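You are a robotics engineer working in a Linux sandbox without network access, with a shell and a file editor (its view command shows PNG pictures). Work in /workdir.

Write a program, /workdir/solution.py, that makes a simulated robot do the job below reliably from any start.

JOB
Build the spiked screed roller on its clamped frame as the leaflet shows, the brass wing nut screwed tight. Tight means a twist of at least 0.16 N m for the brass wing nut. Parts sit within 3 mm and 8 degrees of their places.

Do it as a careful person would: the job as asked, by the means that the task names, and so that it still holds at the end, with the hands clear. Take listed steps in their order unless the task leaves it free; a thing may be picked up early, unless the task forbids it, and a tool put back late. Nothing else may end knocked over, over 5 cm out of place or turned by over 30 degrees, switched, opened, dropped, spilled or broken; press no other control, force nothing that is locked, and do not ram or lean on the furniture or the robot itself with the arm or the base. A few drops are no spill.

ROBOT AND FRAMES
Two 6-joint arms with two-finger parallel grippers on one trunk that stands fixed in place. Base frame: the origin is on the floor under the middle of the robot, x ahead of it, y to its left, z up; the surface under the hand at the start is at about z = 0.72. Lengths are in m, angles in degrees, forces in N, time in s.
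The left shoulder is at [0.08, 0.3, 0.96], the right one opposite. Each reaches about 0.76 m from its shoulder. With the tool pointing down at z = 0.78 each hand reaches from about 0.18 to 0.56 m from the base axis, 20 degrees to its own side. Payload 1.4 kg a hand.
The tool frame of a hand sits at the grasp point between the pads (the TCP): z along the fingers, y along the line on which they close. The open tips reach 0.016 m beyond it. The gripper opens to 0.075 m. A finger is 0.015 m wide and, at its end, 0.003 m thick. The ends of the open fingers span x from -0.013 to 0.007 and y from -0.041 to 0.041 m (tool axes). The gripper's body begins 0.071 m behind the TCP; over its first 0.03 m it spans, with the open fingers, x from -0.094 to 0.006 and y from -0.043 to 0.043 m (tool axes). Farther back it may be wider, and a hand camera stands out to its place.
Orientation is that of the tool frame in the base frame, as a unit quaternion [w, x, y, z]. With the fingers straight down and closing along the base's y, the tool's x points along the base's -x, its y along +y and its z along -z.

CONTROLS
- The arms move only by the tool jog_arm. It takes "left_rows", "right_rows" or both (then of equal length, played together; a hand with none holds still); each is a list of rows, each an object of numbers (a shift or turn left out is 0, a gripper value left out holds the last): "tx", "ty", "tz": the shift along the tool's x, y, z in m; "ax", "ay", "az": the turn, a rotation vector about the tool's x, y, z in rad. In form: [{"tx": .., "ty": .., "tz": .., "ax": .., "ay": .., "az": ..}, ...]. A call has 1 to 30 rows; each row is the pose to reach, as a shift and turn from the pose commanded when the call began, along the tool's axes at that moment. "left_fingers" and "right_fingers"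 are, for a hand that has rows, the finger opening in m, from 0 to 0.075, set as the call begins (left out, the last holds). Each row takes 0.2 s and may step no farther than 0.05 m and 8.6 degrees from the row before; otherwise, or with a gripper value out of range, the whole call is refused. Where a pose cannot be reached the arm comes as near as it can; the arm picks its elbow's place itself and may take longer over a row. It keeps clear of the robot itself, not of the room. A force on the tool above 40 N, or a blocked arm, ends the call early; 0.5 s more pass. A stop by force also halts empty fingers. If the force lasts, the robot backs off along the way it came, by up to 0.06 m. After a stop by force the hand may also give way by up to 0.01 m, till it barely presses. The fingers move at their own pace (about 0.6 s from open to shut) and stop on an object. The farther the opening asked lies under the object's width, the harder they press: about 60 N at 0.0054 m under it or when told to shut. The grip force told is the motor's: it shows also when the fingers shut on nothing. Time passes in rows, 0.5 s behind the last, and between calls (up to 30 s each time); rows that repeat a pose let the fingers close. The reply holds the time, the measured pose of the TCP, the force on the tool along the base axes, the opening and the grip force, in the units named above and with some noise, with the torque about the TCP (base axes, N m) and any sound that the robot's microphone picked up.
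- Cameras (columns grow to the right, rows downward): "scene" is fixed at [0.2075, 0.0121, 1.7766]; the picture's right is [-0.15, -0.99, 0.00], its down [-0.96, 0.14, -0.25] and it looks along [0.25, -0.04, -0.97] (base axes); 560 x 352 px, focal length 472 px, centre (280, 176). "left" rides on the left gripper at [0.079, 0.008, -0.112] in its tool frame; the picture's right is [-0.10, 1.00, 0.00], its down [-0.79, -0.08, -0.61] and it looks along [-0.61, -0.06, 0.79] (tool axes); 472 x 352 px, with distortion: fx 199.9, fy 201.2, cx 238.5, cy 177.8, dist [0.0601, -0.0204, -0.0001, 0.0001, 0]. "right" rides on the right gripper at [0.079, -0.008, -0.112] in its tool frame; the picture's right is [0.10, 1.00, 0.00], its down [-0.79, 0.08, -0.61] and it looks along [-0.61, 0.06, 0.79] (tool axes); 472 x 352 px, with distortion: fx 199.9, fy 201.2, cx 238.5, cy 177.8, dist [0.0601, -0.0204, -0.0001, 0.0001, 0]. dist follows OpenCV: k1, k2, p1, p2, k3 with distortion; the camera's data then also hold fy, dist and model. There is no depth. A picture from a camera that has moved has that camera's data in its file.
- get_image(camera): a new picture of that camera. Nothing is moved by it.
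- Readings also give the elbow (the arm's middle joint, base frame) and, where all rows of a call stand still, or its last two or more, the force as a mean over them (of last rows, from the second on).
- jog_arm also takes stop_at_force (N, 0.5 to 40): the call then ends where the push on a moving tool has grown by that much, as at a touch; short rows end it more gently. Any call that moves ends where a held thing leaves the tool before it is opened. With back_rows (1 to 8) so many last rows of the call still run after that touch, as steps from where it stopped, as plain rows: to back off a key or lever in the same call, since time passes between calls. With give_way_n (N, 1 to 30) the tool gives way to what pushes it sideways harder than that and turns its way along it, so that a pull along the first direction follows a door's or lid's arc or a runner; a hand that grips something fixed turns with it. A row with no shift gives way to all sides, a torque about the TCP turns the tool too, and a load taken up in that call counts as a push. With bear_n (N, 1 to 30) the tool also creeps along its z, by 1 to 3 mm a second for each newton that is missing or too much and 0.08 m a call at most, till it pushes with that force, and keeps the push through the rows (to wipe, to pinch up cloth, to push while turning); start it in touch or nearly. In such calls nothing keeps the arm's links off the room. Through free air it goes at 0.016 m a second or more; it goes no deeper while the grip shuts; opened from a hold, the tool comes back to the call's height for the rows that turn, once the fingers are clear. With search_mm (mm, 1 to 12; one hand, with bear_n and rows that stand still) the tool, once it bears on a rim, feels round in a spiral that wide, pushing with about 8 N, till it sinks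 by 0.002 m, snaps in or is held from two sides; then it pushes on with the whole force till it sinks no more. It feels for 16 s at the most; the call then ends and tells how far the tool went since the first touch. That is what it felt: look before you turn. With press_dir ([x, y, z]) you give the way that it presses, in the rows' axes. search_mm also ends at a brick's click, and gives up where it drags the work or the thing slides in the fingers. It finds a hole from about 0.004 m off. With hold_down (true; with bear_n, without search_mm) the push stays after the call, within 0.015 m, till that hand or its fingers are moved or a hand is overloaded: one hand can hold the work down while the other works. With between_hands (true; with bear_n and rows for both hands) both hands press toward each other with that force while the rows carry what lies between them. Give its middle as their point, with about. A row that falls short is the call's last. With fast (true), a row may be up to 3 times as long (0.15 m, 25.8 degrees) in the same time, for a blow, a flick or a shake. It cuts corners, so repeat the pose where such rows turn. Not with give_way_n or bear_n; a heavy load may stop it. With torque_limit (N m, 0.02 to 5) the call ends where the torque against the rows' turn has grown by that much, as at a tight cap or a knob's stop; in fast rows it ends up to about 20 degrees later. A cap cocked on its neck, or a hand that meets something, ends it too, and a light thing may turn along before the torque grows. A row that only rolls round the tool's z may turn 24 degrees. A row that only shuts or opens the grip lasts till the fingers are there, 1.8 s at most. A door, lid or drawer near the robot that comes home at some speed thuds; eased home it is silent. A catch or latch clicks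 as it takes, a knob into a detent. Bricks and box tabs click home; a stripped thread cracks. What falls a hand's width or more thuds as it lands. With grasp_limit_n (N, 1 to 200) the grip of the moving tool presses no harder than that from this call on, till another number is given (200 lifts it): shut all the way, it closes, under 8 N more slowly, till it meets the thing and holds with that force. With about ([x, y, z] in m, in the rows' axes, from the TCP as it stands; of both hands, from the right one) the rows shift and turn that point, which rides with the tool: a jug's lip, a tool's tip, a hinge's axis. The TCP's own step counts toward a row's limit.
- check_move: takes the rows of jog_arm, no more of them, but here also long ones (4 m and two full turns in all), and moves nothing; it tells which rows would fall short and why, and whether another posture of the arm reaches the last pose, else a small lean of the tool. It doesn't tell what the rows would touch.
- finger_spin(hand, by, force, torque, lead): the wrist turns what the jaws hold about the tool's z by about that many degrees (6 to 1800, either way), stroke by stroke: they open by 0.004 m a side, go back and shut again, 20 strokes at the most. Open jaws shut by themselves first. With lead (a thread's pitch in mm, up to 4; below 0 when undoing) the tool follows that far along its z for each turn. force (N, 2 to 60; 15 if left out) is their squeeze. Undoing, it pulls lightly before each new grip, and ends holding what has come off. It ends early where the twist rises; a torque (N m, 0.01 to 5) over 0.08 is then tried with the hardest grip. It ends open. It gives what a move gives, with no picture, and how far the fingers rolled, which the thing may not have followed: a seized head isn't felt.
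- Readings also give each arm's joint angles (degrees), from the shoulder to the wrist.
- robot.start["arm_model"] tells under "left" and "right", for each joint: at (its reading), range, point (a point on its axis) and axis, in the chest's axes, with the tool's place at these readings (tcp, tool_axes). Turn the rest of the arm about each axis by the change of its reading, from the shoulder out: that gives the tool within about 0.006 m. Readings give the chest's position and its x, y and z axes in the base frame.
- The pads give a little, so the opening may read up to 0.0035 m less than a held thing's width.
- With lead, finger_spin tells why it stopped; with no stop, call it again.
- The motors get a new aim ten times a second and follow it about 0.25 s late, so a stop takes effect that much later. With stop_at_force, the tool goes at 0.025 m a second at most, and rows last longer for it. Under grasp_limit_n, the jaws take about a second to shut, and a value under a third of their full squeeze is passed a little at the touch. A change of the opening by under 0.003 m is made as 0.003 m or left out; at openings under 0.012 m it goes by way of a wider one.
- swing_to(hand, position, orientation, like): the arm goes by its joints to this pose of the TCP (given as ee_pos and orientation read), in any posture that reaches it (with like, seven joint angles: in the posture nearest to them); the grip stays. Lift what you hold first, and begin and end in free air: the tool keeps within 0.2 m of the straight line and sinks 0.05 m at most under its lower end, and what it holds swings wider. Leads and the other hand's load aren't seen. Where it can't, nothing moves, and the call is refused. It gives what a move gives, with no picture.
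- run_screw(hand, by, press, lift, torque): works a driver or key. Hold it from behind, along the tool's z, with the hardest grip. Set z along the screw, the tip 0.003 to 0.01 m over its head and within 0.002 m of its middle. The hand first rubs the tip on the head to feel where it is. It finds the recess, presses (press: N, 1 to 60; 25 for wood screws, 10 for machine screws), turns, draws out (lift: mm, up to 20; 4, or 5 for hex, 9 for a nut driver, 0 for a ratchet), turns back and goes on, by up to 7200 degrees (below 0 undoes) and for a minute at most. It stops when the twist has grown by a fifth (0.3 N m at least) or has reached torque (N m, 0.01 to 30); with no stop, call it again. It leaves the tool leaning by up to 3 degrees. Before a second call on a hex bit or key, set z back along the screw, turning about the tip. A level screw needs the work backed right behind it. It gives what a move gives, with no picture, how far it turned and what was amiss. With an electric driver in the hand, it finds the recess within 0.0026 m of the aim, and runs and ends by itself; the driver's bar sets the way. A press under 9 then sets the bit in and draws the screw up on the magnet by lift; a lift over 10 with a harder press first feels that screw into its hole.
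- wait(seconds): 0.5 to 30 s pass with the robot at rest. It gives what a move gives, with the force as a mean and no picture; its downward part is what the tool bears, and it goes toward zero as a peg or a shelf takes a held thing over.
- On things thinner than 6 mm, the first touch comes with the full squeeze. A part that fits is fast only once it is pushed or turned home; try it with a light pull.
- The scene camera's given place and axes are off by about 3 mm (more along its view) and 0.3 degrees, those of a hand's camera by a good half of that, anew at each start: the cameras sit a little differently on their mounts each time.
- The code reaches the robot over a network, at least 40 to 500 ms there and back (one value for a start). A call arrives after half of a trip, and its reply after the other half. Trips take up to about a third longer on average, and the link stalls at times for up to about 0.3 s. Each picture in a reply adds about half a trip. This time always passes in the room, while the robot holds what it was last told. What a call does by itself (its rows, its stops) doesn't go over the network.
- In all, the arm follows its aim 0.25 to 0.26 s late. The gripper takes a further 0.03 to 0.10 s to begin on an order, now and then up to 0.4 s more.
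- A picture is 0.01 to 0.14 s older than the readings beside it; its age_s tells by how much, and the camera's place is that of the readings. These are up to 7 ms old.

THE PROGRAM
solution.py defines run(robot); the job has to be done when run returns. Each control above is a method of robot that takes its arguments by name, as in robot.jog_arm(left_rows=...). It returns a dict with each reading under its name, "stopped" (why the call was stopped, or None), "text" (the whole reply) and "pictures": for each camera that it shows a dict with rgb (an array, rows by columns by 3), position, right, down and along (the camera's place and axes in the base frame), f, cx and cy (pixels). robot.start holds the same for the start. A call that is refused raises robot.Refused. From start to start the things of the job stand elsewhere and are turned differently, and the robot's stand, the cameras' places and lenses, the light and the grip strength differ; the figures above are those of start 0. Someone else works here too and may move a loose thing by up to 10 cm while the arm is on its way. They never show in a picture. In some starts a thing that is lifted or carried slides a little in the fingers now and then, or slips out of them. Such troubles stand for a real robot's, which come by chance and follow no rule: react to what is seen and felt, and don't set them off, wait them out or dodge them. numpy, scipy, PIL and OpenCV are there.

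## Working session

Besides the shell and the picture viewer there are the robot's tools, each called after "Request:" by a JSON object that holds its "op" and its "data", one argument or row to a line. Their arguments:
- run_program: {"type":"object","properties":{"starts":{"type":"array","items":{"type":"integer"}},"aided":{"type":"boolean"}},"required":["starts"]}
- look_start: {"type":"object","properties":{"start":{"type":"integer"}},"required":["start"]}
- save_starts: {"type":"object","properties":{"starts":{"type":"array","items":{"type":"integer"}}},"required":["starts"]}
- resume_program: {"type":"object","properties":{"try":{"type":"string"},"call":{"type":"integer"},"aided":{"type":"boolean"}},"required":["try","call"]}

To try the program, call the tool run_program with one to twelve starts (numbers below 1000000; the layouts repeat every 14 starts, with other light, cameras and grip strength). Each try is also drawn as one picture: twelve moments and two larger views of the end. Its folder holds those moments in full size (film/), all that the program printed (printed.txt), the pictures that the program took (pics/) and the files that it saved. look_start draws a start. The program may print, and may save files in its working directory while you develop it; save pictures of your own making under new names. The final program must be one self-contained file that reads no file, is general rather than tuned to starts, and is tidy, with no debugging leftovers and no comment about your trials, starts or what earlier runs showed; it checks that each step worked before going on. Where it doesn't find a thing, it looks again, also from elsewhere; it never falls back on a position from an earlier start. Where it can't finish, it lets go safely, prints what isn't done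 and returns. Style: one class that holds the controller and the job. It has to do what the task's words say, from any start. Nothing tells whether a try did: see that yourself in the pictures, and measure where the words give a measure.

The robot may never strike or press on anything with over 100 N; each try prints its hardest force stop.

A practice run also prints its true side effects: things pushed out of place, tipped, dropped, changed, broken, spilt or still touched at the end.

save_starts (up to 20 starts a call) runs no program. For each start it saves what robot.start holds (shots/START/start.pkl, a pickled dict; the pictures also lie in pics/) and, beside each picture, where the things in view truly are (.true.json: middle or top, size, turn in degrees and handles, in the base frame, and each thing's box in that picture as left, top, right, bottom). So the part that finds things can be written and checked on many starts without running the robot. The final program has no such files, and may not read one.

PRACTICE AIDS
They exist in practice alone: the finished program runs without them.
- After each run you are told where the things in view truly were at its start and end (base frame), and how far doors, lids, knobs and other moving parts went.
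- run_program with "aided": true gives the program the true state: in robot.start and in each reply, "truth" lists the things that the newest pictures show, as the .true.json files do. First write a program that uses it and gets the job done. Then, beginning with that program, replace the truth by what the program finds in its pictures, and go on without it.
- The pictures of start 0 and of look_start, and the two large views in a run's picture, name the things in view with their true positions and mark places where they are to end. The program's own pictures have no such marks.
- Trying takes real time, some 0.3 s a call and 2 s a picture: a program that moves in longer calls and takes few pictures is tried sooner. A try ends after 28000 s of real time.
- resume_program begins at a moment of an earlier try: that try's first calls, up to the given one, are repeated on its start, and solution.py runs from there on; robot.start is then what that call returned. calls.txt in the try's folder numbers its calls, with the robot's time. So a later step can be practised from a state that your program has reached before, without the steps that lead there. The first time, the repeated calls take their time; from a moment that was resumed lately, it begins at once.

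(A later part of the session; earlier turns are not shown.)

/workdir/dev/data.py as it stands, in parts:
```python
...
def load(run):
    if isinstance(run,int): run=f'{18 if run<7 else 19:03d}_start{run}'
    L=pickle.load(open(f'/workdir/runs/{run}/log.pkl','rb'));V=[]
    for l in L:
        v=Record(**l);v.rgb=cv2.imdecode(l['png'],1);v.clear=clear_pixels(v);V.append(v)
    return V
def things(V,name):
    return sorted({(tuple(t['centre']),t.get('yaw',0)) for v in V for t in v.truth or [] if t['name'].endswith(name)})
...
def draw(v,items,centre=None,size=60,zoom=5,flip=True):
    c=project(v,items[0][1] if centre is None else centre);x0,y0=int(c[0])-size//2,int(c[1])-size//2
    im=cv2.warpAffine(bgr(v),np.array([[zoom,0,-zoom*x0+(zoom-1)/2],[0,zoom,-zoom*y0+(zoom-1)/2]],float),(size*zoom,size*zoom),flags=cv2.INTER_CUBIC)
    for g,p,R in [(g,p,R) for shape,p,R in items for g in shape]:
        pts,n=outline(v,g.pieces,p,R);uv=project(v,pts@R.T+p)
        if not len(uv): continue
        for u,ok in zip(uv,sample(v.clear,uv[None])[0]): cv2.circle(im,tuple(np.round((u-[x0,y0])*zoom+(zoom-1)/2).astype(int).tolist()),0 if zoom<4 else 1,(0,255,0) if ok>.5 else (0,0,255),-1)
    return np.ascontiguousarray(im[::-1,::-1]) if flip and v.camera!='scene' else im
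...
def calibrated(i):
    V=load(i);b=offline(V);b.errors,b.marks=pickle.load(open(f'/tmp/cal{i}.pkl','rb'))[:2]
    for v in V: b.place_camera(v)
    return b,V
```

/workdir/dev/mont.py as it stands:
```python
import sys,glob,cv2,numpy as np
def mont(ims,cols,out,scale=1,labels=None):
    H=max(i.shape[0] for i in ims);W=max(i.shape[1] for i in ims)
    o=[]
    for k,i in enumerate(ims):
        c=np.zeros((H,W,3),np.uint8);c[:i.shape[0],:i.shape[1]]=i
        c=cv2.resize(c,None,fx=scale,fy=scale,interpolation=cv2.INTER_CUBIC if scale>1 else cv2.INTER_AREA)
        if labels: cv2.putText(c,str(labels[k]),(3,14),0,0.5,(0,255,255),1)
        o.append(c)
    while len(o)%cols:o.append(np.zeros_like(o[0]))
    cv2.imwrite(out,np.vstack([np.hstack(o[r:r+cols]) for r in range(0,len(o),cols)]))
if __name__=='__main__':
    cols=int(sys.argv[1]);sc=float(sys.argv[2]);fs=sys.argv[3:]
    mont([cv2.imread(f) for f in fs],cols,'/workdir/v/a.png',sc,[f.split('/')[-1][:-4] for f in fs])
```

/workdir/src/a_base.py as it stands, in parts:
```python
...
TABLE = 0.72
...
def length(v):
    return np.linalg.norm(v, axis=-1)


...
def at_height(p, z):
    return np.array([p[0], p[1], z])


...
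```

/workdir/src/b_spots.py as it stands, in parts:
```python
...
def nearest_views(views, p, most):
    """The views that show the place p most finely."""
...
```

```bash
cd /workdir; cat src/b_ways.py src/c_control.py
```

```text
# ---------------------------------------------------------------- keeping clear

def hand_balls(hand, opening):
    """Balls (x, y, z, radius) in tool axes that stand for the fingers, palm, wrist and camera."""
    balls = [(*point, 0) for side in (-1, 1) for point in finger(opening, side)]
    balls += [(x, y, -0.07, 0.009) for x in np.linspace(-0.087, -0.003, 6) for y in np.linspace(-0.036, 0.036, 5)]
    balls += [(-0.08, 0, -0.088, 0.019)] + [(-0.044, 0, z, 0.031) for z in (-0.1, -0.12, -0.14, -0.16, -0.18)]
    balls += [(x, 0, -0.121, 0.009) for x in (0, 0.02, 0.04, 0.06)] + [(0.084, 0.008 * SIDE[hand], -0.119, 0.016)]
    return np.array(balls)


def arm_balls(hand, q):
    """The centres of balls that stand for the forearm and the wrist's motors."""
    _, _, points, axes = forward(hand, q)
    elbow, wrist, bend = (points[:, j, None] for j in (2, 3, 4))
    return np.hstack([wrist + np.linspace(0, 0.7, 7)[:, None] * (elbow - wrist), (wrist + bend) / 2,
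                      bend - np.array([[0], [0.03], [0.055]]) * axes[:, 4, None]])


def box_distance(points, low, high):
    outside = np.maximum(low - points, points - high)
    return length(outside.clip(0)) + outside.max(-1).clip(None, 0)


RADIUS = {"ring": 0.029, "disc": 0.02, "collar": 0.009, "core": 0.012, "nut": 0.02}


def upright(thing):
    return thing.R[2, 2] > 0.9


def middle_of(thing):
    return thing.p + thing.R[:, 2] * HEIGHT[thing.kind] / 2


def posts_of(thing):
    """Upright cylinders (x, y, radius, bottom, top) that enclose a loose part."""
    radius, height = RADIUS[thing.kind], HEIGHT[thing.kind]
    if upright(thing):
        return [(*thing.p[:2], radius, TABLE, thing.p[2] + height)]
    return [(*(thing.p + s * thing.R[:, 2])[:2], radius, TABLE, TABLE + 2 * min(radius, thing.p[2] - TABLE))
            for s in np.linspace(0.3 * min(height, 0.02), height - 0.3 * min(height, 0.02), 2 + int(height / 0.02))]


def posts_of_frame(frame):
    """Upright cylinders that enclose the plate, the clamp, the riser and the handle."""
    along = [(0.005, 0.045, 0, 0.006), (0.055, 0.045, 0, 0.006), (0.035, 0.026, 0, 0.028), (0.068, 0.005, 0, 0.112),
             (0.078, 0.006, 0.1, 0.118), (0.09, 0.006, 0.108, 0.119)]
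    along += [(x, 0.013, 0.101, 0.127) for x in np.linspace(0.105, 0.203, 9)]
    return [(*(frame.p + x * frame.R[:, 0])[:2], radius, TABLE + bottom, TABLE + top) for x, radius, bottom, top in along]


def post_distance(points, posts):
    across = np.hypot(points[..., :1] - posts[:, 0], points[..., 1:2] - posts[:, 1]) - posts[:, 2]
    up = np.maximum(posts[:, 3] - points[..., 2:], points[..., 2:] - posts[:, 4])
    return (np.hypot(across.clip(0), up.clip(0)) + np.maximum(across, up).clip(None, 0)).min(-1)


def strain(room):
    """What it costs to use poses with this much room; infinite where they cannot be used."""
    cost = (((0.025 - room.things) / 0.012).clip(0) ** 2 + ((15 * DEG - room.joints) / (8 * DEG)).clip(0) ** 2
            + ((0.025 - room.body) / 0.012).clip(0) ** 2)
    return np.where((room.things > 0.002) & (room.joints > 3 * DEG) & (room.body > -0.035), cost, np.inf)


# ---------------------------------------------------------------- ways to grip

FINGER_CORNERS = np.array([[-0.012, 0, 0.016], [0.005, 0, 0.016]])
WIDTH = {"ring": 0.0565, "disc": 0.038, "collar": 0.0166, "core": 0.019, "nut": 0.0147}
WING_SPAN, WING_LEVEL, CORE_GRIP = 0.0384, 0.0168, 0.08
TILTS = np.array([50, 45, 40, 35, 30, 20, 10, 0, -10, -20, -25]) * DEG
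STEEPEST = 50 * DEG


def gripping(point, R, floor):
    """Where tools with these axes stand when their fingertips are around the point and just clear of the floor."""
    pad = np.clip(-0.0035 + tool_tilt(R) / (25 * DEG) * 0.006, -0.0095, 0.0025)[..., None] * X + 0.016 * Z
    p = point - apply(R, pad)
    p[..., 2] = max(floor + 0.002, point[2] - 0.0065) - (R[..., 2, :] @ FINGER_CORNERS.T).min(-1)
    return p


def turned_over(thing):
    return Record(kind=thing.kind, p=thing.p + thing.R[:, 2] * HEIGHT[thing.kind], R=thing.R @ spin(0, np.pi))


def grip_styles(thing):
    """The ways to grip a thing, each with the tool's yaws for it and what it is good for.

    "fit": it can go straight onto the axle; "raise": it can be stood up; "shift": it can only be moved.
    """
    kind, around = thing.kind, np.arange(0, 360, 10) * DEG

    def style(use, yaws, point, width, part=thing):
        return Record(use=use, yaws=np.ravel(yaws), point=point, width=width, part=part)

    if upright(thing):
        own = bearing(thing.R[:, 0])
        if kind == "core":
            flats = own + (np.arange(30, 390, 60)[:, None] + [-12, 0, 12]) * DEG
            return [style("fit", flats, thing.p + CORE_GRIP * Z, WIDTH[kind])]
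        if kind == "nut":
            return [style("fit", [own, own + np.pi], thing.p, WIDTH[kind]),
                    style("shift", [own - np.pi / 2, own + np.pi / 2], thing.p + 0.5 * WING_LEVEL * Z, WING_SPAN)]
        return [style("fit", around, thing.p, WIDTH[kind])]
    if kind == "nut":
        own = bearing(thing.R[:, 2])
        tips = thing.p + WING_LEVEL * thing.R[:, 2]
        return [style("raise", own, tips, WING_SPAN), style("shift", [own, own + np.pi], tips, WING_SPAN),
                style("shift", own + around, middle_of(thing), WING_SPAN)]
    styles = []
    for part in (thing, turned_over(thing)):
        point = part.p + part.R[:, 2] * (CORE_GRIP if kind == "core" else HEIGHT[kind] / 2)
        styles += [style(use, bearing(part.R[:, 2]), point, WIDTH[kind], part)
                   for use in ("fit" if kind == "core" else "raise", "shift")]
    return styles


def in_hand(thing, p, R):
    """A thing's pose in the axes of a tool at (p, R)."""
    return Record(kind=thing.kind, p=R.T @ (thing.p - p), R=R.T @ thing.R)


def in_room(held, p, R):
    return Record(kind=held.kind, p=p + R @ held.p, R=R @ held.R)


def landed(thing):
    """How a part that is let go just above the table comes to rest."""
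    axis = thing.R[:, 2]
    if axis[2] > 0.8:
        return Record(kind=thing.kind, p=at_height(thing.p, TABLE), R=spin(2, bearing(thing.R[:, 0])))
    rest = resting(thing.kind, 90, [bearing(axis) / DEG + 90])[0]
    return Record(kind=thing.kind, p=at_height(middle_of(thing), TABLE) + rest.offset, R=rest.R)


def effort(start, end):
    """A measure of how long the move from one pose to another is."""
    cosine = ((start[1] * end[1]).sum((-1, -2)) - 1) / 2
    return 2 * length(end[0] - start[0]) + 0.3 * np.arccos(np.clip(cosine, -1, 1))


ORDER = ("disc", "core") + ("ring",) * 8 + ("disc", "collar", "nut")
PARKED = {hand: (np.array([0.19, 0.53 * SIDE[hand], 1.05]), tool(60 * DEG * SIDE[hand], 20 * DEG)) for hand in HANDS}
WIDEST, LEEWAY = 0.075, 0.014


class RollerBuilder:
    """Drives both arms in calibrated coordinates and does the job with them.

    A step that did not work raises RuntimeError.
    """

    def __init__(self, robot):
        self.robot = robot
        self.reading = robot.start
        self.errors = {"left": ERROR_MEAN.copy(), "right": ERROR_MEAN.copy(), "scene": np.zeros(30)}
        self.command = {hand: self.read_pose(hand) for hand in HANDS}
        self.aim = {hand: self.pose(hand) for hand in HANDS}
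        self.lead = {hand: np.zeros(3) for hand in HANDS}
        self.hand = None
        self.held = None
        self.frame = self.leaflet = self.block = None
        self.loose, self.bare_spots, self.built = [], [], []
        self.cleared = 0.3
        self.core_yaw = 0.0
        self.searches = 0

    # ------------------------------------------------------------ moving

    def read_pose(self, hand):
        R = Rotation.from_quat(np.roll(self.reading[hand + "_orientation"], -1)).as_matrix()
        return np.array(self.reading[hand + "_ee_pos"], float), R

    def as_true(self, hand, p, R):
        return corrected(hand, self.errors[hand], inverse(hand, p, R)[0], p, R)

    def as_read(self, hand, p, R):
        p_read, R_read = p, R
        for _ in range(3):
            p_true, R_true = self.as_true(hand, p_read, R_read)
            p_read, R_read = p_read + p - p_true, R @ back(R_true) @ R_read
        return p_read, R_read

    def pose(self, hand):
        """Where the tool truly is."""
        return self.as_true(hand, *self.read_pose(hand))

    def opening(self, hand):
        return self.reading[hand + "_gripper_width"]

    def commands(self, hand, poses, step):
        """The commanded poses, a row apart, that lead through these true poses."""
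        legs, last = [], self.command[hand]
        for p, R in poses:
            legs.append(between(last, self.as_read(hand, p + self.lead[hand], R), step))
            last = legs[-1][0][-1], legs[-1][1][-1]
        return np.concatenate([leg[0] for leg in legs]), np.concatenate([leg[1] for leg in legs])

    def rows(self, hand, p, R):
        p0, R0 = self.command[hand]
        return {hand + "_rows": [dict(zip(("tx", "ty", "tz", "ax", "ay", "az"), row))
                                 for row in np.c_[(p - p0) @ R0, turn_vector(R0.T @ R)].tolist()]}

    def follow(self, hand, poses, step=0.03, **options):
        """Takes the tool through these poses. False if it was stopped on the way."""
        p, R = self.commands(hand, poses, step)
        for first in range(0, len(p), 30):
            ps, Rs = p[first:first + 30], R[first:first + 30]
            self.reading = self.robot.jog_arm(**self.rows(hand, ps, Rs), **options)
            if self.reading["stopped"]:
                self.command[hand], self.aim[hand] = self.read_pose(hand), self.pose(hand)
                return False
            self.command[hand] = ps[-1], Rs[-1]
        self.aim[hand] = poses[-1]
        return True

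    def glide(self, hand, poses, step=0.03):
        """A move through free air."""
        if not self.follow(hand, poses, step):
            raise RuntimeError("a move was stopped: " + self.reading["stopped"])

    def shift(self, hand, by, step=0.01):
        p, R = self.aim[hand]
        self.glide(hand, [(p + by, R)], step)

    def settle(self, hand, within=0.001, tries=4):
        """Leads the soft arm by as much as it lags until it is where it was sent. Gives what is still missing."""
        for _ in range(tries):
            missing = self.aim[hand][0] - self.pose(hand)[0]
            if length(missing * [1, 1, 0.5]) < within:
                break
            self.lead[hand] = (self.lead[hand] + 0.8 * missing.clip(-0.008, 0.008)).clip(-0.016, 0.016)
            self.glide(hand, [self.aim[hand]])
        return self.aim[hand][0] - self.pose(hand)[0]

    def grip(self, hand, opening, force=200):
        still = [np.array([value] * 2) for value in self.command[hand]]
        self.reading = self.robot.jog_arm(**self.rows(hand, *still), grasp_limit_n=force,
                                          **{hand + "_fingers": float(min(opening, WIDEST))})
        if self.reading["stopped"]:
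            self.command[hand] = self.read_pose(hand)
        return self.opening(hand)

    def swing(self, hand, p, R):
        """Goes by the joints, high above the table. False if the pose cannot be had."""
        read = self.as_read(hand, p, R)
        q, margin = inverse(hand, *read)
        if margin < 3 * DEG:
            return False
        q, sign = q / DEG, -SIDE[hand]
        try:
            self.reading = self.robot.swing_to(
                hand=hand, position=read[0].tolist(), orientation=np.roll(Rotation.from_matrix(read[1]).as_quat(), 1).tolist(),
                like=np.array([sign * q[0], q[1], 0, q[2], q[3], sign * q[4] + 90, sign * q[5]]).tolist())
        except self.robot.Refused:
            return False
        stopped = self.reading["stopped"]
        self.command[hand], self.aim[hand] = (self.read_pose(hand), self.pose(hand)) if stopped else (read, (p, R))
        return not stopped

    def rise(self, hand):
        """Lifts a hand from where it begins to above everything on the table, and parks it."""
        p, R = self.aim[hand]
        self.glide(hand, [(p + 0.05 * Z, R), (at_height(p - 0.04 * heading(tool_yaw(R)), 1.03), tool(tool_yaw(R), 25 * DEG))])
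        self.swing(hand, *PARKED[hand])

    def travel(self, goal, then=()):
        """Takes the working hand to the goal on a clear way. False if it cannot get there or to the poses after it."""
        for way in itertools.islice(self.ways(self.hand, goal), 4):
            p, R = self.commands(self.hand, way + list(then), 0.03)
            some = np.unique(np.linspace(0, len(p) - 1, 30).round().astype(int))
            if "every row is in reach" in self.robot.check_move(**self.rows(self.hand, p[some], R[some]))["text"]:
                self.glide(self.hand, way)
                return True
        return False

    def use(self, hand):
        """Makes this the working hand, or with None neither; the other one is parked."""
        if self.hand not in (None, hand) and not self.travel(PARKED[self.hand]):
            raise RuntimeError("there is no clear way to park the %s hand" % self.hand)
        self.hand = hand

    # ------------------------------------------------------------ looking

    def look(self, camera):
        picture = self.robot.get_image(camera=camera)["pictures"][camera]
        view = make_view(camera, picture, self.opening(camera) if camera in HANDS else None)
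        view.q = inverse(camera, *self.read_pose(camera))[0] if camera in HANDS else np.zeros(6)
        self.place_camera(view)
        view.clear = clear_pixels(view)
        return view

    def place_camera(self, view):
        view.p, view.R = corrected_camera(view.camera, self.errors[view.camera], view.q, *view.read)

    def survey(self, centre, poses):
        """Pictures of the work from above by both hands, taken in postures that differ in every joint."""
        views = []
        for hand in HANDS:
            toward = bearing(centre - SHOULDER[hand])
            for swing, out, z, tilt, aside, roll in poses:
                p = at_height(SHOULDER[hand] + out * heading(toward + swing * DEG), z)
                yaw = bearing(centre + 0.25 * heading(toward) - p) + aside * DEG
                if self.swing(hand, p, tool(yaw, tilt * DEG) @ spin(2, roll * DEG)):
                    self.reading = self.robot.wait(seconds=0.5)
                    views.append(self.look(hand))
            self.swing(hand, *PARKED[hand])
        return views

    def recalibrate(self, views, marks, sightings, softness):
        self.errors, marks = adjust(self.errors, marks, sightings, softness)
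        for view in views:
            self.place_camera(view)
        return marks

    def calibrate(self, views, marks):
        """Finds the arms' errors from where the rings show in the views; `marks` are the rings' rough places."""
        middle = CUES["ring"][0] * Z
        blobs = [(view, project(view, peaks(evidence([view], "ring"), 12, 0.08) + middle)) for view in views]
        marks = marks + middle
        for gate in (30, 14, 6):
            sightings = []
            for view, pixels in blobs:
                gaps = length(project(view, marks)[:, None] - pixels)
                sightings += [(view, i, pixels[gaps[i].argmin()]) for i in range(len(marks))
                              if len(pixels) and gaps[i].min() < gate and gaps[:, gaps[i].argmin()].argmin() == i]
            marks = self.recalibrate(views, marks, sightings, gate / 10)
        rings = [fit_turning(nearest_views(views, p, 4), SHAPES["ring"], p, RESTS["ring"], 0.002) for p in marks - middle]
        sightings = [(view, i, sighting(view, SHAPES["ring"], ring.p, ring.R, 0.002)) for i, ring in enumerate(rings)
                     for view in nearest_views(views, ring.p, 24)]
        sightings = [s for s in sightings if s[2] is not None]
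        if len(sightings) < 50:
            raise RuntimeError("the rings do not show well enough to calibrate the arms")
        self.recalibrate(views, np.array([ring.p for ring in rings]), sightings, 0.3)
        for hand in HANDS:
            self.aim[hand] = self.as_true(hand, *self.command[hand])

    def take_stock(self, views):
        """Finds the parts that are still to be fitted."""
        x, y, _ = np.moveaxis((GRID[:, :] - self.frame.p) @ self.frame.R, -1, 0)
        allowed = (x > -0.25) & (abs(y) < 0.48) & ((GRID - self.leaflet.p) @ self.leaflet.R[:, 0] < 0)
        allowed &= (abs(x - 0.03) > 0.05) | (abs(y) > 0.04)
        self.loose = []
        for kind in ("ring", "core", "disc", "nut", "collar"):
            wanted = ORDER[len(self.built):].count(kind)
            found = find(views, kind, wanted + 3, allowed)[:wanted] if wanted else []
            for thing in found:
                if thing.likeness > LEAST_LIKENESS[kind]:
                    self.loose.append(thing)
                    self.cleared = max(self.cleared, abs((thing.p - self.frame.p) @ self.frame.R[:, 1]) + 0.05)
                    allowed = allowed & (apart(GRID, middle_of(thing)) > RADIUS[kind] + 0.004)
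                    if kind == "core" and upright(thing):
                        self.block = thing.p

    def get_bearings(self):
        """Calibrates the arms and finds the frame and the parts."""
        for hand in HANDS:
            self.rise(hand)
        views = [self.look("scene")]
        marks = np.array([ring.p for ring in find(views, "ring", 14)[:8]])
        if len(marks) < 4:
            raise RuntimeError("the rings are not in sight")
        views += self.survey(marks.mean(0), SURVEY)
        self.calibrate(views, marks)
        self.frame = find_frame(views)
        if self.frame.score < 0.2:
            raise RuntimeError("the frame is not in sight")
        self.leaflet = find_leaflet(views, self.frame)
        self.take_stock(views)
        places = np.array([at_height(thing.p, TABLE) for thing in self.loose])
        self.bare_spots = np.array([(a + b) / 2 for a, b in itertools.combinations_with_replacement(places, 2)])

    def search(self):
        """Looks for the loose parts anew, from other places each time."""
        self.use(None)
        self.searches += 1
        self.take_stock([self.look("scene")] + self.survey(self.frame.p, SURVEY[self.searches % 2::2]))
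```

```bash
cd /workdir; cat src/d_plan.py; cat dev/hook.py dev/data.py dev/t_stock.py dev/t_plan.py dev/t_find.py
```

```text
    # ------------------------------------------------------------ planning

    def seat(self):
        """The height at which the next part's foot comes to rest."""
        return TABLE + AXLE_SHOULDER + sum(HEIGHT[kind] for kind in self.built if kind != "core")

    def posts(self, without=None, axle=True):
        posts = posts_of_frame(self.frame) + [post for thing in self.loose if thing is not without for post in posts_of(thing)]
        if self.block is not None:
            posts += [(*self.block[:2], 0.04, TABLE, TABLE + BLOCK_HEIGHT)]
            if not (without and without.kind == "core" and upright(without)):
                posts += [(*self.block[:2], 0.005, TABLE, TABLE + 0.04)]
        if axle:
            x, y, _ = self.frame.p
            posts += [(x, y, 0.005, TABLE, TABLE + AXLE_TIP), (x, y, 0.029 if "ring" in self.built else 0.02, TABLE, self.seat())]
            if "core" in self.built:
                posts += [(x, y, 0.012, TABLE, CORE_TOP)]
            if "nut" in self.built:
                posts += [(x, y, 0.02, TABLE, TABLE + AXLE_TIP + HEIGHT["nut"])]
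        return np.array(posts)

    def room(self, hand, p, R, opening, posts, held=None):
        """For each pose, how far the arm keeps from things, from its joints' limits and from the robot's body."""
        balls = hand_balls(hand, opening)
        if held:
            levels = np.linspace(0, HEIGHT[held.kind], 2 + int(HEIGHT[held.kind] / 0.02))
            rim = np.vstack([circle(RADIUS[held.kind], z, 8) for z in levels]) @ held.R.T + held.p
            balls = np.vstack([balls, np.c_[rim, np.zeros(len(rim))]])
        arm = arm_balls(hand, inverse(hand, p, R)[0])
        points = np.hstack([balls[:, :3] @ back(R) + p[:, None], arm]).astype(np.float32)
        radii = np.r_[balls[:, 3], np.full(arm.shape[1], 0.034)]
        board = (points - self.leaflet.p) @ self.leaflet.R @ spin(1, LEAFLET_LEAN)
        beside = (points - self.frame.p) @ self.frame.R
        gaps = np.minimum.reduce([post_distance(points, posts.astype(np.float32)),
                                  box_distance(board, np.array([-0.007, -0.22, -0.1]), np.array([1, 0.22, 0.32])),
                                  np.maximum(self.cleared - abs(beside[..., 1]), beside[..., 2] - 0.021),
                                  np.where(radii > 0, beside[..., 2], 1)]) - radii
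        body = box_distance(points, np.array([-1, -0.42, 0.8]), np.array([0.145, 0.42, 0.96])) - radii
        return Record(things=gaps.min(1), joints=inverse(hand, *self.as_read(hand, p, R))[1], body=body.min(1))

    def burden(self, hand, ps, R, opening, posts, held=None):
        """For tools with the axes R, the strain in the worst of several places that each has to pass."""
        cost = np.zeros(len(R))
        for p in ps:
            cost[inverse(hand, p, R)[1] < -6 * DEG] = np.inf
        for p in ps:
            able = np.isfinite(cost)
            if able.any():
                cost[able] = np.maximum(cost[able], strain(self.room(hand, p[able], R[able], opening, posts, held)))
        return cost

    def ways(self, hand, goal):
        """Clear ways from where the hand is to the goal, as lists of poses, the shortest first."""
        start, posts = self.aim[hand], self.posts()

        def room(p, R):
            return self.room(hand, p, R, self.opening(hand), posts, self.held)

        def stations(pose):
            p, R = pose
            yaw, reach = bearing(p - SHOULDER[hand]), apart(p, SHOULDER[hand])
            return [pose] + [(at_height(SHOULDER[hand] + out * heading(yaw), z), axes)
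                             for z in (0.87, 0.99, 1.07) if z > p[2] - 0.03
                             for out in (reach, reach - 0.07, 0.34) for axes in (R, tool(yaw, 35 * DEG))]

        ends = np.array([start[0], goal[0]])
        at_ends = room(ends, np.array([start[1], goal[1]])).things
        firsts, lasts, known = stations(start), stations(goal), {}

        def clear(a, b):
            if (id(a), id(b)) not in known:
                p, R = between(a, b, 0.02)
                wanted = (at_ends - 0.004 + 0.15 * length(p[:, None] - ends)).min(1).clip(None, 0.022)
                left = room(p, R)
                known[id(a), id(b)] = ((left.things > wanted) & (left.joints > DEG) & (left.body > -0.04)).all()
            return known[id(a), id(b)]

        options = [[start, a, b, goal] for a in firsts for b in lasts]
        for way in sorted(options, key=lambda way: sum(map(effort, way, way[1:]))):
            if clear(start, way[1]) and clear(way[2], goal) and clear(way[1], way[2]):
                yield [pose for before, pose in zip(way, way[1:]) if pose is not before]

    def plan_fitting(self, hand, held):
        """The tool's axes for lowering the held part along the axle, and how low its foot can be brought. None if there are none."""
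        R = spin(2, self.core_yaw + np.arange(0, 360, 60 if held.kind == "ring" else 10) * DEG) @ held.R.T
        tip = TABLE + AXLE_TIP
        lowest = max(self.seat(), tip - (held.p[2] + 0.052) / max(-held.R[2, 2], 0.1))
        over, low = (at_height(self.frame.p, z) - R @ held.p for z in (tip + 0.03, lowest))
        away = 0.06 * heading(tool_yaw(R))
        cost = self.burden(hand, [low, over, low - away], R, WIDTH[held.kind] + LEEWAY, self.posts(held, axle=False))
        cost += (lowest - self.seat()) / 0.03 + (wrap(tool_yaw(R) - bearing(self.frame.p - SHOULDER[hand])) / (30 * DEG)) ** 2
        if held.kind == "nut":
            cost += self.plan_turning(hand)[0]
        best = cost.argmin()
        return Record(R=R[best], lowest=lowest, cost=cost[best]) if np.isfinite(cost[best]) else None

    def plan_turning(self, hand):
        """The strain of strokes about the axle, with the middle yaw and the tilt at which it is least."""
        options = []
        for tilt in (40 * DEG, 45 * DEG, 50 * DEG):
            for middle in bearing(self.frame.p - SHOULDER[hand]) + np.array([0, -10, 10]) * DEG:
                R = tool(middle + np.linspace(-55, 55, 5) * DEG, tilt)
                p = gripping(self.frame.p, R, self.seat())
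                cost = self.burden(hand, [p], R, 0.056, self.posts(axle=False)).max()
                options.append((cost + 0.01 * len(options), middle, tilt))
        return min(options)

    def plan_grasps(self, thing, uses=("fit", "raise", "shift")):
        """The ways to take the thing, the best first."""
        grasps, posts = [], self.posts(thing)
        for hand, style in itertools.product(HANDS, grip_styles(thing)):
            if style.use not in uses:
                continue
            yaws, tilts = (a.ravel() for a in np.meshgrid(style.yaws, TILTS[TILTS < -15 * DEG] if style.use == "raise" else TILTS))
            R, opening = tool(yaws, tilts), min(style.width + LEEWAY, WIDEST)
            p = gripping(style.point, R, TABLE)
            cost = self.burden(hand, [p], R, opening, posts) + effort(self.aim[hand], (p, R))
            lift = 0.035 if thing.kind == "core" and upright(thing) else 0.025
            backs = np.array([0.0, 0.03, 0.06, -0.03])
            able = np.flatnonzero(np.isfinite(cost))
            if not len(able):
                continue
            ahead = heading(yaws[able])
            readies = [p[able] + lift * Z - back * ahead for back in backs]
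            views = [ready + 0.055 * Z - 0.03 * np.sign(back + 1e-6) * ahead for ready, back in zip(readies, backs)]
            ways = np.array([self.burden(hand, [view, ready, (view + ready) / 2, (ready + p[able]) / 2], R[able], opening, posts)
                             + 10 * abs(back) for ready, view, back in zip(readies, views, backs)])
            fittings = {}
            for n, (i, way) in enumerate(zip(able, ways.argmin(0))):
                held, use = in_hand(style.part, p[i], R[i]), style.use
                total = cost[i] + 0.5 * ways[way, n] + (tilts[i] > 47 * DEG)
                if use == "fit":
                    key = tilts[i], thing.kind == "ring" and round(yaws[i] / DEG) % 60
                    if key not in fittings:
                        fittings[key] = self.plan_fitting(hand, held)
                    use = "fit" if fittings[key] else "shift"
                    total += fittings[key].cost if fittings[key] else 0
                if np.isfinite(total) and use in uses:
                    grasps.append(Record(thing=thing, hand=hand, use=use, held=held, width=style.width, opening=opening,
                                         cost=total + 12 * (use == "shift"), R=R[i], p=p[i],
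                                         ready=readies[way][n], view=views[way][n]))
        return sorted(grasps, key=lambda grasp: grasp.cost)

    def plan_set_down(self, hand, held, stand_up):
        """Poses at which to let go of the held part so that it can be taken better, the best first."""
        tilt = tool_tilt(self.aim[hand][1])
        tilt = min(tilt + 90 * DEG, STEEPEST) if stand_up else tilt
        posts = self.posts()
        spots = self.bare_spots[post_distance(self.bare_spots + 0.003 * Z, posts) > RADIUS[held.kind] + 0.025]
        chance = np.random.default_rng(self.searches)
        spots, yaws = spots[chance.integers(len(spots), size=600)], chance.uniform(-np.pi, np.pi, 600)
        R = tool(yaws, tilt)
        lowest = (R[0, 2] @ np.vstack([np.vstack(SHAPES[held.kind][0].pieces) @ held.R.T + held.p, FINGER_CORNERS]).T).min()
        p = spots - R @ middle_of(held)
        p[:, 2] = TABLE + 0.0015 - lowest
        cost = self.burden(hand, [p, p + 0.06 * Z], R, self.opening(hand) + LEEWAY, posts)
        options = []
        for i in np.flatnonzero(cost < np.percentile(cost[np.isfinite(cost)], 60) + 0.5)[:24] if np.isfinite(cost).any() else ():
            lands = landed(in_room(held, p[i], R[i]))
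            onward = self.plan_grasps(lands, ("fit", "raise"))
            options.append(Record(p=p[i], R=R[i], lands=lands, cost=cost[i] + (onward[0].cost if onward else 100)))
        return sorted(options, key=lambda option: option.cost)


# ======== development only
import pickle, time, zlib
class Spy:
    def __init__(s, robot):
        s.r = robot; s.start = robot.start; s.Refused = robot.Refused; s.truth = robot.start.get('truth'); s.log = []; s.n = 0; s.last = robot.start; s.pics = 0
    def __getattr__(s, name):
        def call(**k):
            s.n += 1
            try: r = getattr(s.r, name)(**k)
            except s.Refused as e: print('  REFUSED', s.n, name, e); raise
            if name == 'get_image':
                s.truth = r.get('truth'); s.pics += 1
            elif 'time_s' in r: s.last = r
            if r.get('stopped'): print('  STOP', s.n, name, r['stopped'])
            if r.get('heard'): print('  HEARD', s.n, r['heard'])
            return r
        return call
def pack(view):
    d = {k: v for k, v in vars(view).items() if k in ('camera','read','p','R','opening','focal','middle','lens','q')}
    d['png'] = cv2.imencode('.png', view.rgb)[1]
    return d
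import sys,glob,pickle,os;sys.path[:0]=['/workdir/dev']
os.environ.setdefault('OMP_NUM_THREADS','1')
exec(''.join(open(f).read() for f in sorted(glob.glob('/workdir/src/*.py'))))
from mont import mont
np.set_printoptions(precision=2,suppress=True,linewidth=170)
def load(run):
    if isinstance(run,int): run=f'{18 if run<7 else 19:03d}_start{run}'
    L=pickle.load(open(f'/workdir/runs/{run}/log.pkl','rb'));V=[]
    for l in L:
        v=Record(**l);v.rgb=cv2.imdecode(l['png'],1);v.clear=clear_pixels(v);V.append(v)
    return V
def things(V,name):
    return sorted({(tuple(t['centre']),t.get('yaw',0)) for v in V for t in v.truth or [] if t['name'].endswith(name)})
def bgr(v): return np.ascontiguousarray(v.rgb[...,::-1])
def draw(v,items,centre=None,size=60,zoom=5,flip=True):
    c=project(v,items[0][1] if centre is None else centre);x0,y0=int(c[0])-size//2,int(c[1])-size//2
    im=cv2.warpAffine(bgr(v),np.array([[zoom,0,-zoom*x0+(zoom-1)/2],[0,zoom,-zoom*y0+(zoom-1)/2]],float),(size*zoom,size*zoom),flags=cv2.INTER_CUBIC)
    for g,p,R in [(g,p,R) for shape,p,R in items for g in shape]:
        pts,n=outline(v,g.pieces,p,R);uv=project(v,pts@R.T+p)
        if not len(uv): continue
        for u,ok in zip(uv,sample(v.clear,uv[None])[0]): cv2.circle(im,tuple(np.round((u-[x0,y0])*zoom+(zoom-1)/2).astype(int).tolist()),0 if zoom<4 else 1,(0,255,0) if ok>.5 else (0,0,255),-1)
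    return np.ascontiguousarray(im[::-1,::-1]) if flip and v.camera!='scene' else im
def offline(V):
    b=RollerBuilder.__new__(RollerBuilder);b.errors={"left": ERROR_MEAN.copy(), "right": ERROR_MEAN.copy(), "scene": np.zeros(30)};b.hand=b.held=b.frame=b.leaflet=b.block=None;b.loose=[];b.built=[];b.core_yaw=0.;b.cleared=.3;b.searches=0;b.aim=dict(PARKED);b.command=dict(PARKED);b.lead={h:np.zeros(3) for h in HANDS};b.reading={h+'_gripper_width':.075 for h in HANDS}
    for v in V: b.place_camera(v)
    return b
def calibrated(i):
    V=load(i);b=offline(V);b.errors,b.marks=pickle.load(open(f'/tmp/cal{i}.pkl','rb'))[:2]
    for v in V: b.place_camera(v)
    return b,V
exec(open('/workdir/dev/data.py').read())
for i in map(int,sys.argv[1:]):
    b,V=calibrated(i);b.frame=find_frame(V);b.leaflet=find_leaflet(V,b.frame);b.take_stock(V)
    places = np.array([at_height(thing.p, TABLE) for thing in b.loose])
    b.bare_spots = np.array([(a + c) / 2 for a, c in itertools.combinations_with_replacement(places, 2)])
    T=things(V,'brass wing nut')[0]
    print(i,' '.join('%s %.2f'%(t.kind[:2],t.likeness) for t in b.loose),'nutyaw %.0f'%(wrap(bearing([t for t in b.loose if t.kind=='nut'][0].R[:,0])-T[1]*DEG,np.pi)/DEG),flush=True)
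    pickle.dump(vars(b),open(f'/tmp/world{i}.pkl','wb'))
exec(open('/workdir/dev/data.py').read())
import time
def world(i):
    b=RollerBuilder.__new__(RollerBuilder);vars(b).update(pickle.load(open(f'/tmp/world{i}.pkl','rb')));return b
def go(b,hand,pose):
    w=next(b.ways(hand,pose),None)
    b.aim[hand]=pose
    return '!' if w is None else ''
if __name__=='__main__':
  for i in map(int,sys.argv[1:]):
    b=world(i);t=time.time();out=[]
    for kind in ORDER:
        for k in range(4):
            G=sorted((g for t_ in b.loose if t_.kind==kind for g in b.plan_grasps(t_)[:1]),key=lambda g:g.cost)
            if not G:
                th=[t_ for t_ in b.loose if t_.kind==kind][0];out.append('%s NONE %s'%(kind,((th.p-b.frame.p)@b.frame.R*1000)[:2].round()));b.loose.remove(next(t_ for t_ in b.loose if t_ is th)) if False else None
                b.loose=[t_ for t_ in b.loose if t_ is not th];break
            g=G[0];h=g.hand;s=''
            if b.hand not in (None,h): s+=go(b,b.hand,PARKED[b.hand])
            b.hand=h;b.reading[h+'_gripper_width']=g.opening;s+=go(b,h,(g.view,g.R))
            b.loose=[t_ for t_ in b.loose if t_ is not g.thing];b.held=g.held;b.reading[h+'_gripper_width']=g.width
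            s+='%s%s%s%.0f/%.0f'%(kind[:2],h[0].upper(),'' if g.use=='fit' else '['+g.use+']',tool_tilt(g.R)/DEG,g.cost)
            if g.use=='fit':
                f=b.plan_fitting(h,g.held)
                if f: s+=go(b,h,(at_height(b.frame.p,TABLE+AXLE_TIP+.025)-f.R@g.held.p,f.R))
                else: s+='NOFIT'
                b.held=None;out.append(s);break
            O=b.plan_set_down(h,g.held,g.use=='raise')
            if not O: out.append(s+'NODOWN');b.held=None;break
            s+=go(b,h,(O[0].p+.06*Z,O[0].R))+'>%.0f'%O[0].cost;b.loose.append(O[0].lands);b.held=None;out.append(s)
        b.built.append(kind)
    print(i,'%.0fs'%(time.time()-t),' '.join(out),flush=True)
exec(open('/workdir/dev/data.py').read())
import time
NAME=dict(ring='spike ring',disc='end disc',collar='steel collar',core='six-sided core',nut='brass wing nut')
kind=sys.argv[1];most=int(sys.argv[2]);only=sys.argv[3]
for i in map(int,sys.argv[4:]) if sys.argv[4:] else range(14):
    b,V=calibrated(i);t=time.time();TP=np.array([c for c,y in things(V,NAME[kind])])
    sh=(b.marks-pickle.load(open(f'/tmp/cal{i}.pkl','rb'))[4]).mean(0)*[1,1,0]
    W=V[:1] if only=='s' else V
    ev=evidence(W,kind)
    F=find(W,kind,most,(apart(GRID[:,:,None],b.marks).min(-1)>.035) if kind!='ring' else 1)
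    def e(p): k=np.round((p[:2]-GRID[0,0,:2])/CELL).astype(int);return ev[max(k[0]-4,0):k[0]+5,max(k[1]-4,0):k[1]+5].max()
    print(i,'%.0fs'%(time.time()-t),' '.join(('*%.1f'%(1000*apart(f.p-sh,TP).min()) if apart(f.p-sh,TP).min()<.012 else '')+'(%.2f %.2f)'%(f.score,e(f.p)) for f in F),flush=True)
```

```bash
cd /workdir; cat dev/phys.py; ls /tmp/*.pkl | head -50
```

```text
from dl import *
np.set_printoptions(precision=1,suppress=True,linewidth=200)
AX=np.array([0.458,-0.050,0.935]);Z=np.array([0,0,1.])
def safe(d,h): sg=1 if h=='left' else -1; d.tswing(h,[0.30,sg*0.2,1.0],tool(-sg*25,40))
def pick(d,h,P,yaw,tilt,w,z=0.0175,name=None):
    P=np.array(P);R=tool(yaw,tilt);k=(0.72+z-P[2])/np.cos(np.radians(tilt)) if P[2]<0.75 else 0.004
    g=P-R[:,2]*k+R[:,0]*0.002;g[2]=0.72+z if P[2]<0.75 else g[2]
    pre=g+Z*0.05 if P[2]<0.75 else g-R[:,2]*0.05
    d.tswing(h,np.r_[pre[:2]-0.03*R[:2,2],0.97],R);d.tline(h,pre,R,fingers=w);d.tline(h,g,R,step=0.01);d.settle(h,g,R,tol=0.001,n=4);d.pic(h,'pregrasp')
    d.grip(h,0.0);print('w',d.last[h+'_gripper_width'],d.last[h+'_grasp_force'])
    p,R1=d.true(h);off=R1.T@(P-p);off[1]=0
    d.tline(h,g+Z*0.04,R,step=0.01);d.tline(h,np.r_[g[:2]-0.04*R[:2,2],0.97 if P[2]<0.75 else 1.03],R)
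    return off
def look(d,h,name,off,tag=''):
    d.pic(h,tag);p,R=d.true(h)
    T=[t for t in d.log[-1]['truth'] if t['name']==name];t=min(T,key=lambda t:np.linalg.norm(t['centre']-p))
    o=R.T@(t['centre']-p);print('  held',name,'off',off*1000,'true',o*1000,'yaw',t['yaw'],'tilt',t['tilt'],'tool yaw %.1f'%np.degrees(np.arctan2(-R[0,1],R[1,1])))
    return o,t
def sweep(d,h,top,R,tries=3,depth=-3.5):
    u=np.cross(R[:,1],Z);v=R[:,1];A=np.c_[u,v,Z];pos=lambda:A.T@(d.true(h)[0]-top)*1000
    for k in range(tries):
        t=top-u*0.004+Z*0.004+v*[0,0.0012,-0.0012][k]
        d.tline(h,t+Z*0.004,R);d.tline(h,t,R);d.settle(h,t,R,ztol=0.002,tol=0.0005,n=5);a=pos()
        d.line(h,d.cmd[h][0]-Z*0.011-u*0.002,step=0.002);b=pos()
        d.line(h,d.cmd[h][0]+u*0.008,step=0.0006);c=pos()
        d.line(h,d.cmd[h][0]-Z*0.005-u*0.004,step=0.002);e=pos()
        print('  sweep',a,b,c,e,d.last[h+'_ft_force'])
        if e[2]<depth: return True
        d.line(h,d.cmd[h][0]+Z*0.02,step=0.005)
    return False
def down(d,h,top,R,dz,w):
    u=np.cross(R[:,1],Z);A=np.c_[u,R[:,1],Z]
    d.tline(h,top-Z*dz,R,step=0.005);print('  down',dz,A.T@(d.true(h)[0]-top)*1000,d.last[h+'_ft_force'],d.last[h+'_moment'])
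    r=d.grip(h,w);print('  heard',r.get('heard'))
    r=d.line(h,d.cmd[h][0]-R[:,2]*0.06-u*0.02);print('  heard',r.get('heard'));d.pic(h,'after')
    print('  stack',[(t['name'][:7],t['centre'][2],t['yaw'],t['tilt']) for t in d.log[-1]['truth'] if np.hypot(*(t['centre']-AX)[:2])<0.01])
    d.tline(h,np.r_[d.cmd[h][0][:2],1.0],R)
    return [t for t in d.log[-1]['truth'] if t['name']=='six-sided core']
/tmp/cal0.pkl
/tmp/cal1.pkl
/tmp/cal10.pkl
/tmp/cal11.pkl
/tmp/cal12.pkl
/tmp/cal13.pkl
/tmp/cal2.pkl
/tmp/cal3.pkl
/tmp/cal4.pkl
/tmp/cal5.pkl
/tmp/cal6.pkl
/tmp/cal7.pkl
/tmp/cal8.pkl
/tmp/cal9.pkl
/tmp/frames.pkl
/tmp/world0.pkl
/tmp/world1.pkl
/tmp/world10.pkl
/tmp/world11.pkl
/tmp/world12.pkl
/tmp/world13.pkl
/tmp/world2.pkl
/tmp/world3.pkl
/tmp/world4.pkl
/tmp/world5.pkl
/tmp/world6.pkl
/tmp/world7.pkl
/tmp/world8.pkl
/tmp/world9.pkl
```

```bash
cd /workdir; cat > dev/t_nut.py <<'E'
exec(open('/workdir/dev/data.py').read())
ims=[]
for i in range(14):
    b,V=calibrated(i);T=things(V,'brass wing nut')[0];sh=(b.marks-pickle.load(open(f'/tmp/cal{i}.pkl','rb'))[4]).mean(0)*[1,1,0]
    p=np.array(T[0])+sh
    N=nearest_views(V,at_height(p,TABLE),4)
    for v in N[:2]+N[-1:]+[V[0]]:
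        ims.append(draw(v,[],p,40,4))
    print(i,T,[round(v.focal[0]/length(p-v.p)) for v in N])
rows=[np.hstack(ims[k:k+8]) for k in range(0,56,8)]
cv2.imwrite('v/a.png',np.vstack(rows))
E
python dev/t_nut.py
```

```text
0 ((0.434, -0.378, 0.728), 26.0) [415, 371, 370, 352]
1 ((0.261, -0.163, 0.728), 22.0) [467, 429, 418, 417]
2 ((0.356, -0.148, 0.728), -90.0) [506, 500, 478, 471]
3 ((0.32, -0.18, 0.728), -111.0) [513, 499, 468, 459]
4 ((0.298, 0.144, 0.728), 163.0) [467, 454, 446, 429]
5 ((0.49, -0.042, 0.728), 98.0) [490, 476, 470, 452]
6 ((0.332, -0.188, 0.728), 176.0) [452, 433, 418, 403]
7 ((0.433, -0.204, 0.728), 157.0) [498, 491, 488, 458]
8 ((0.57, -0.215, 0.728), 96.0) [476, 439, 408, 398]
9 ((0.308, -0.107, 0.728), 99.0) [512, 499, 474, 461]
10 ((0.507, -0.217, 0.728), -139.0) [468, 425, 409, 398]
11 ((0.478, -0.218, 0.728), -35.0) [506, 478, 448, 422]
12 ((0.522, -0.294, 0.728), -92.0) [463, 427, 406, 383]
13 ((0.383, -0.153, 0.728), -30.0) [490, 480, 479, 473]
```

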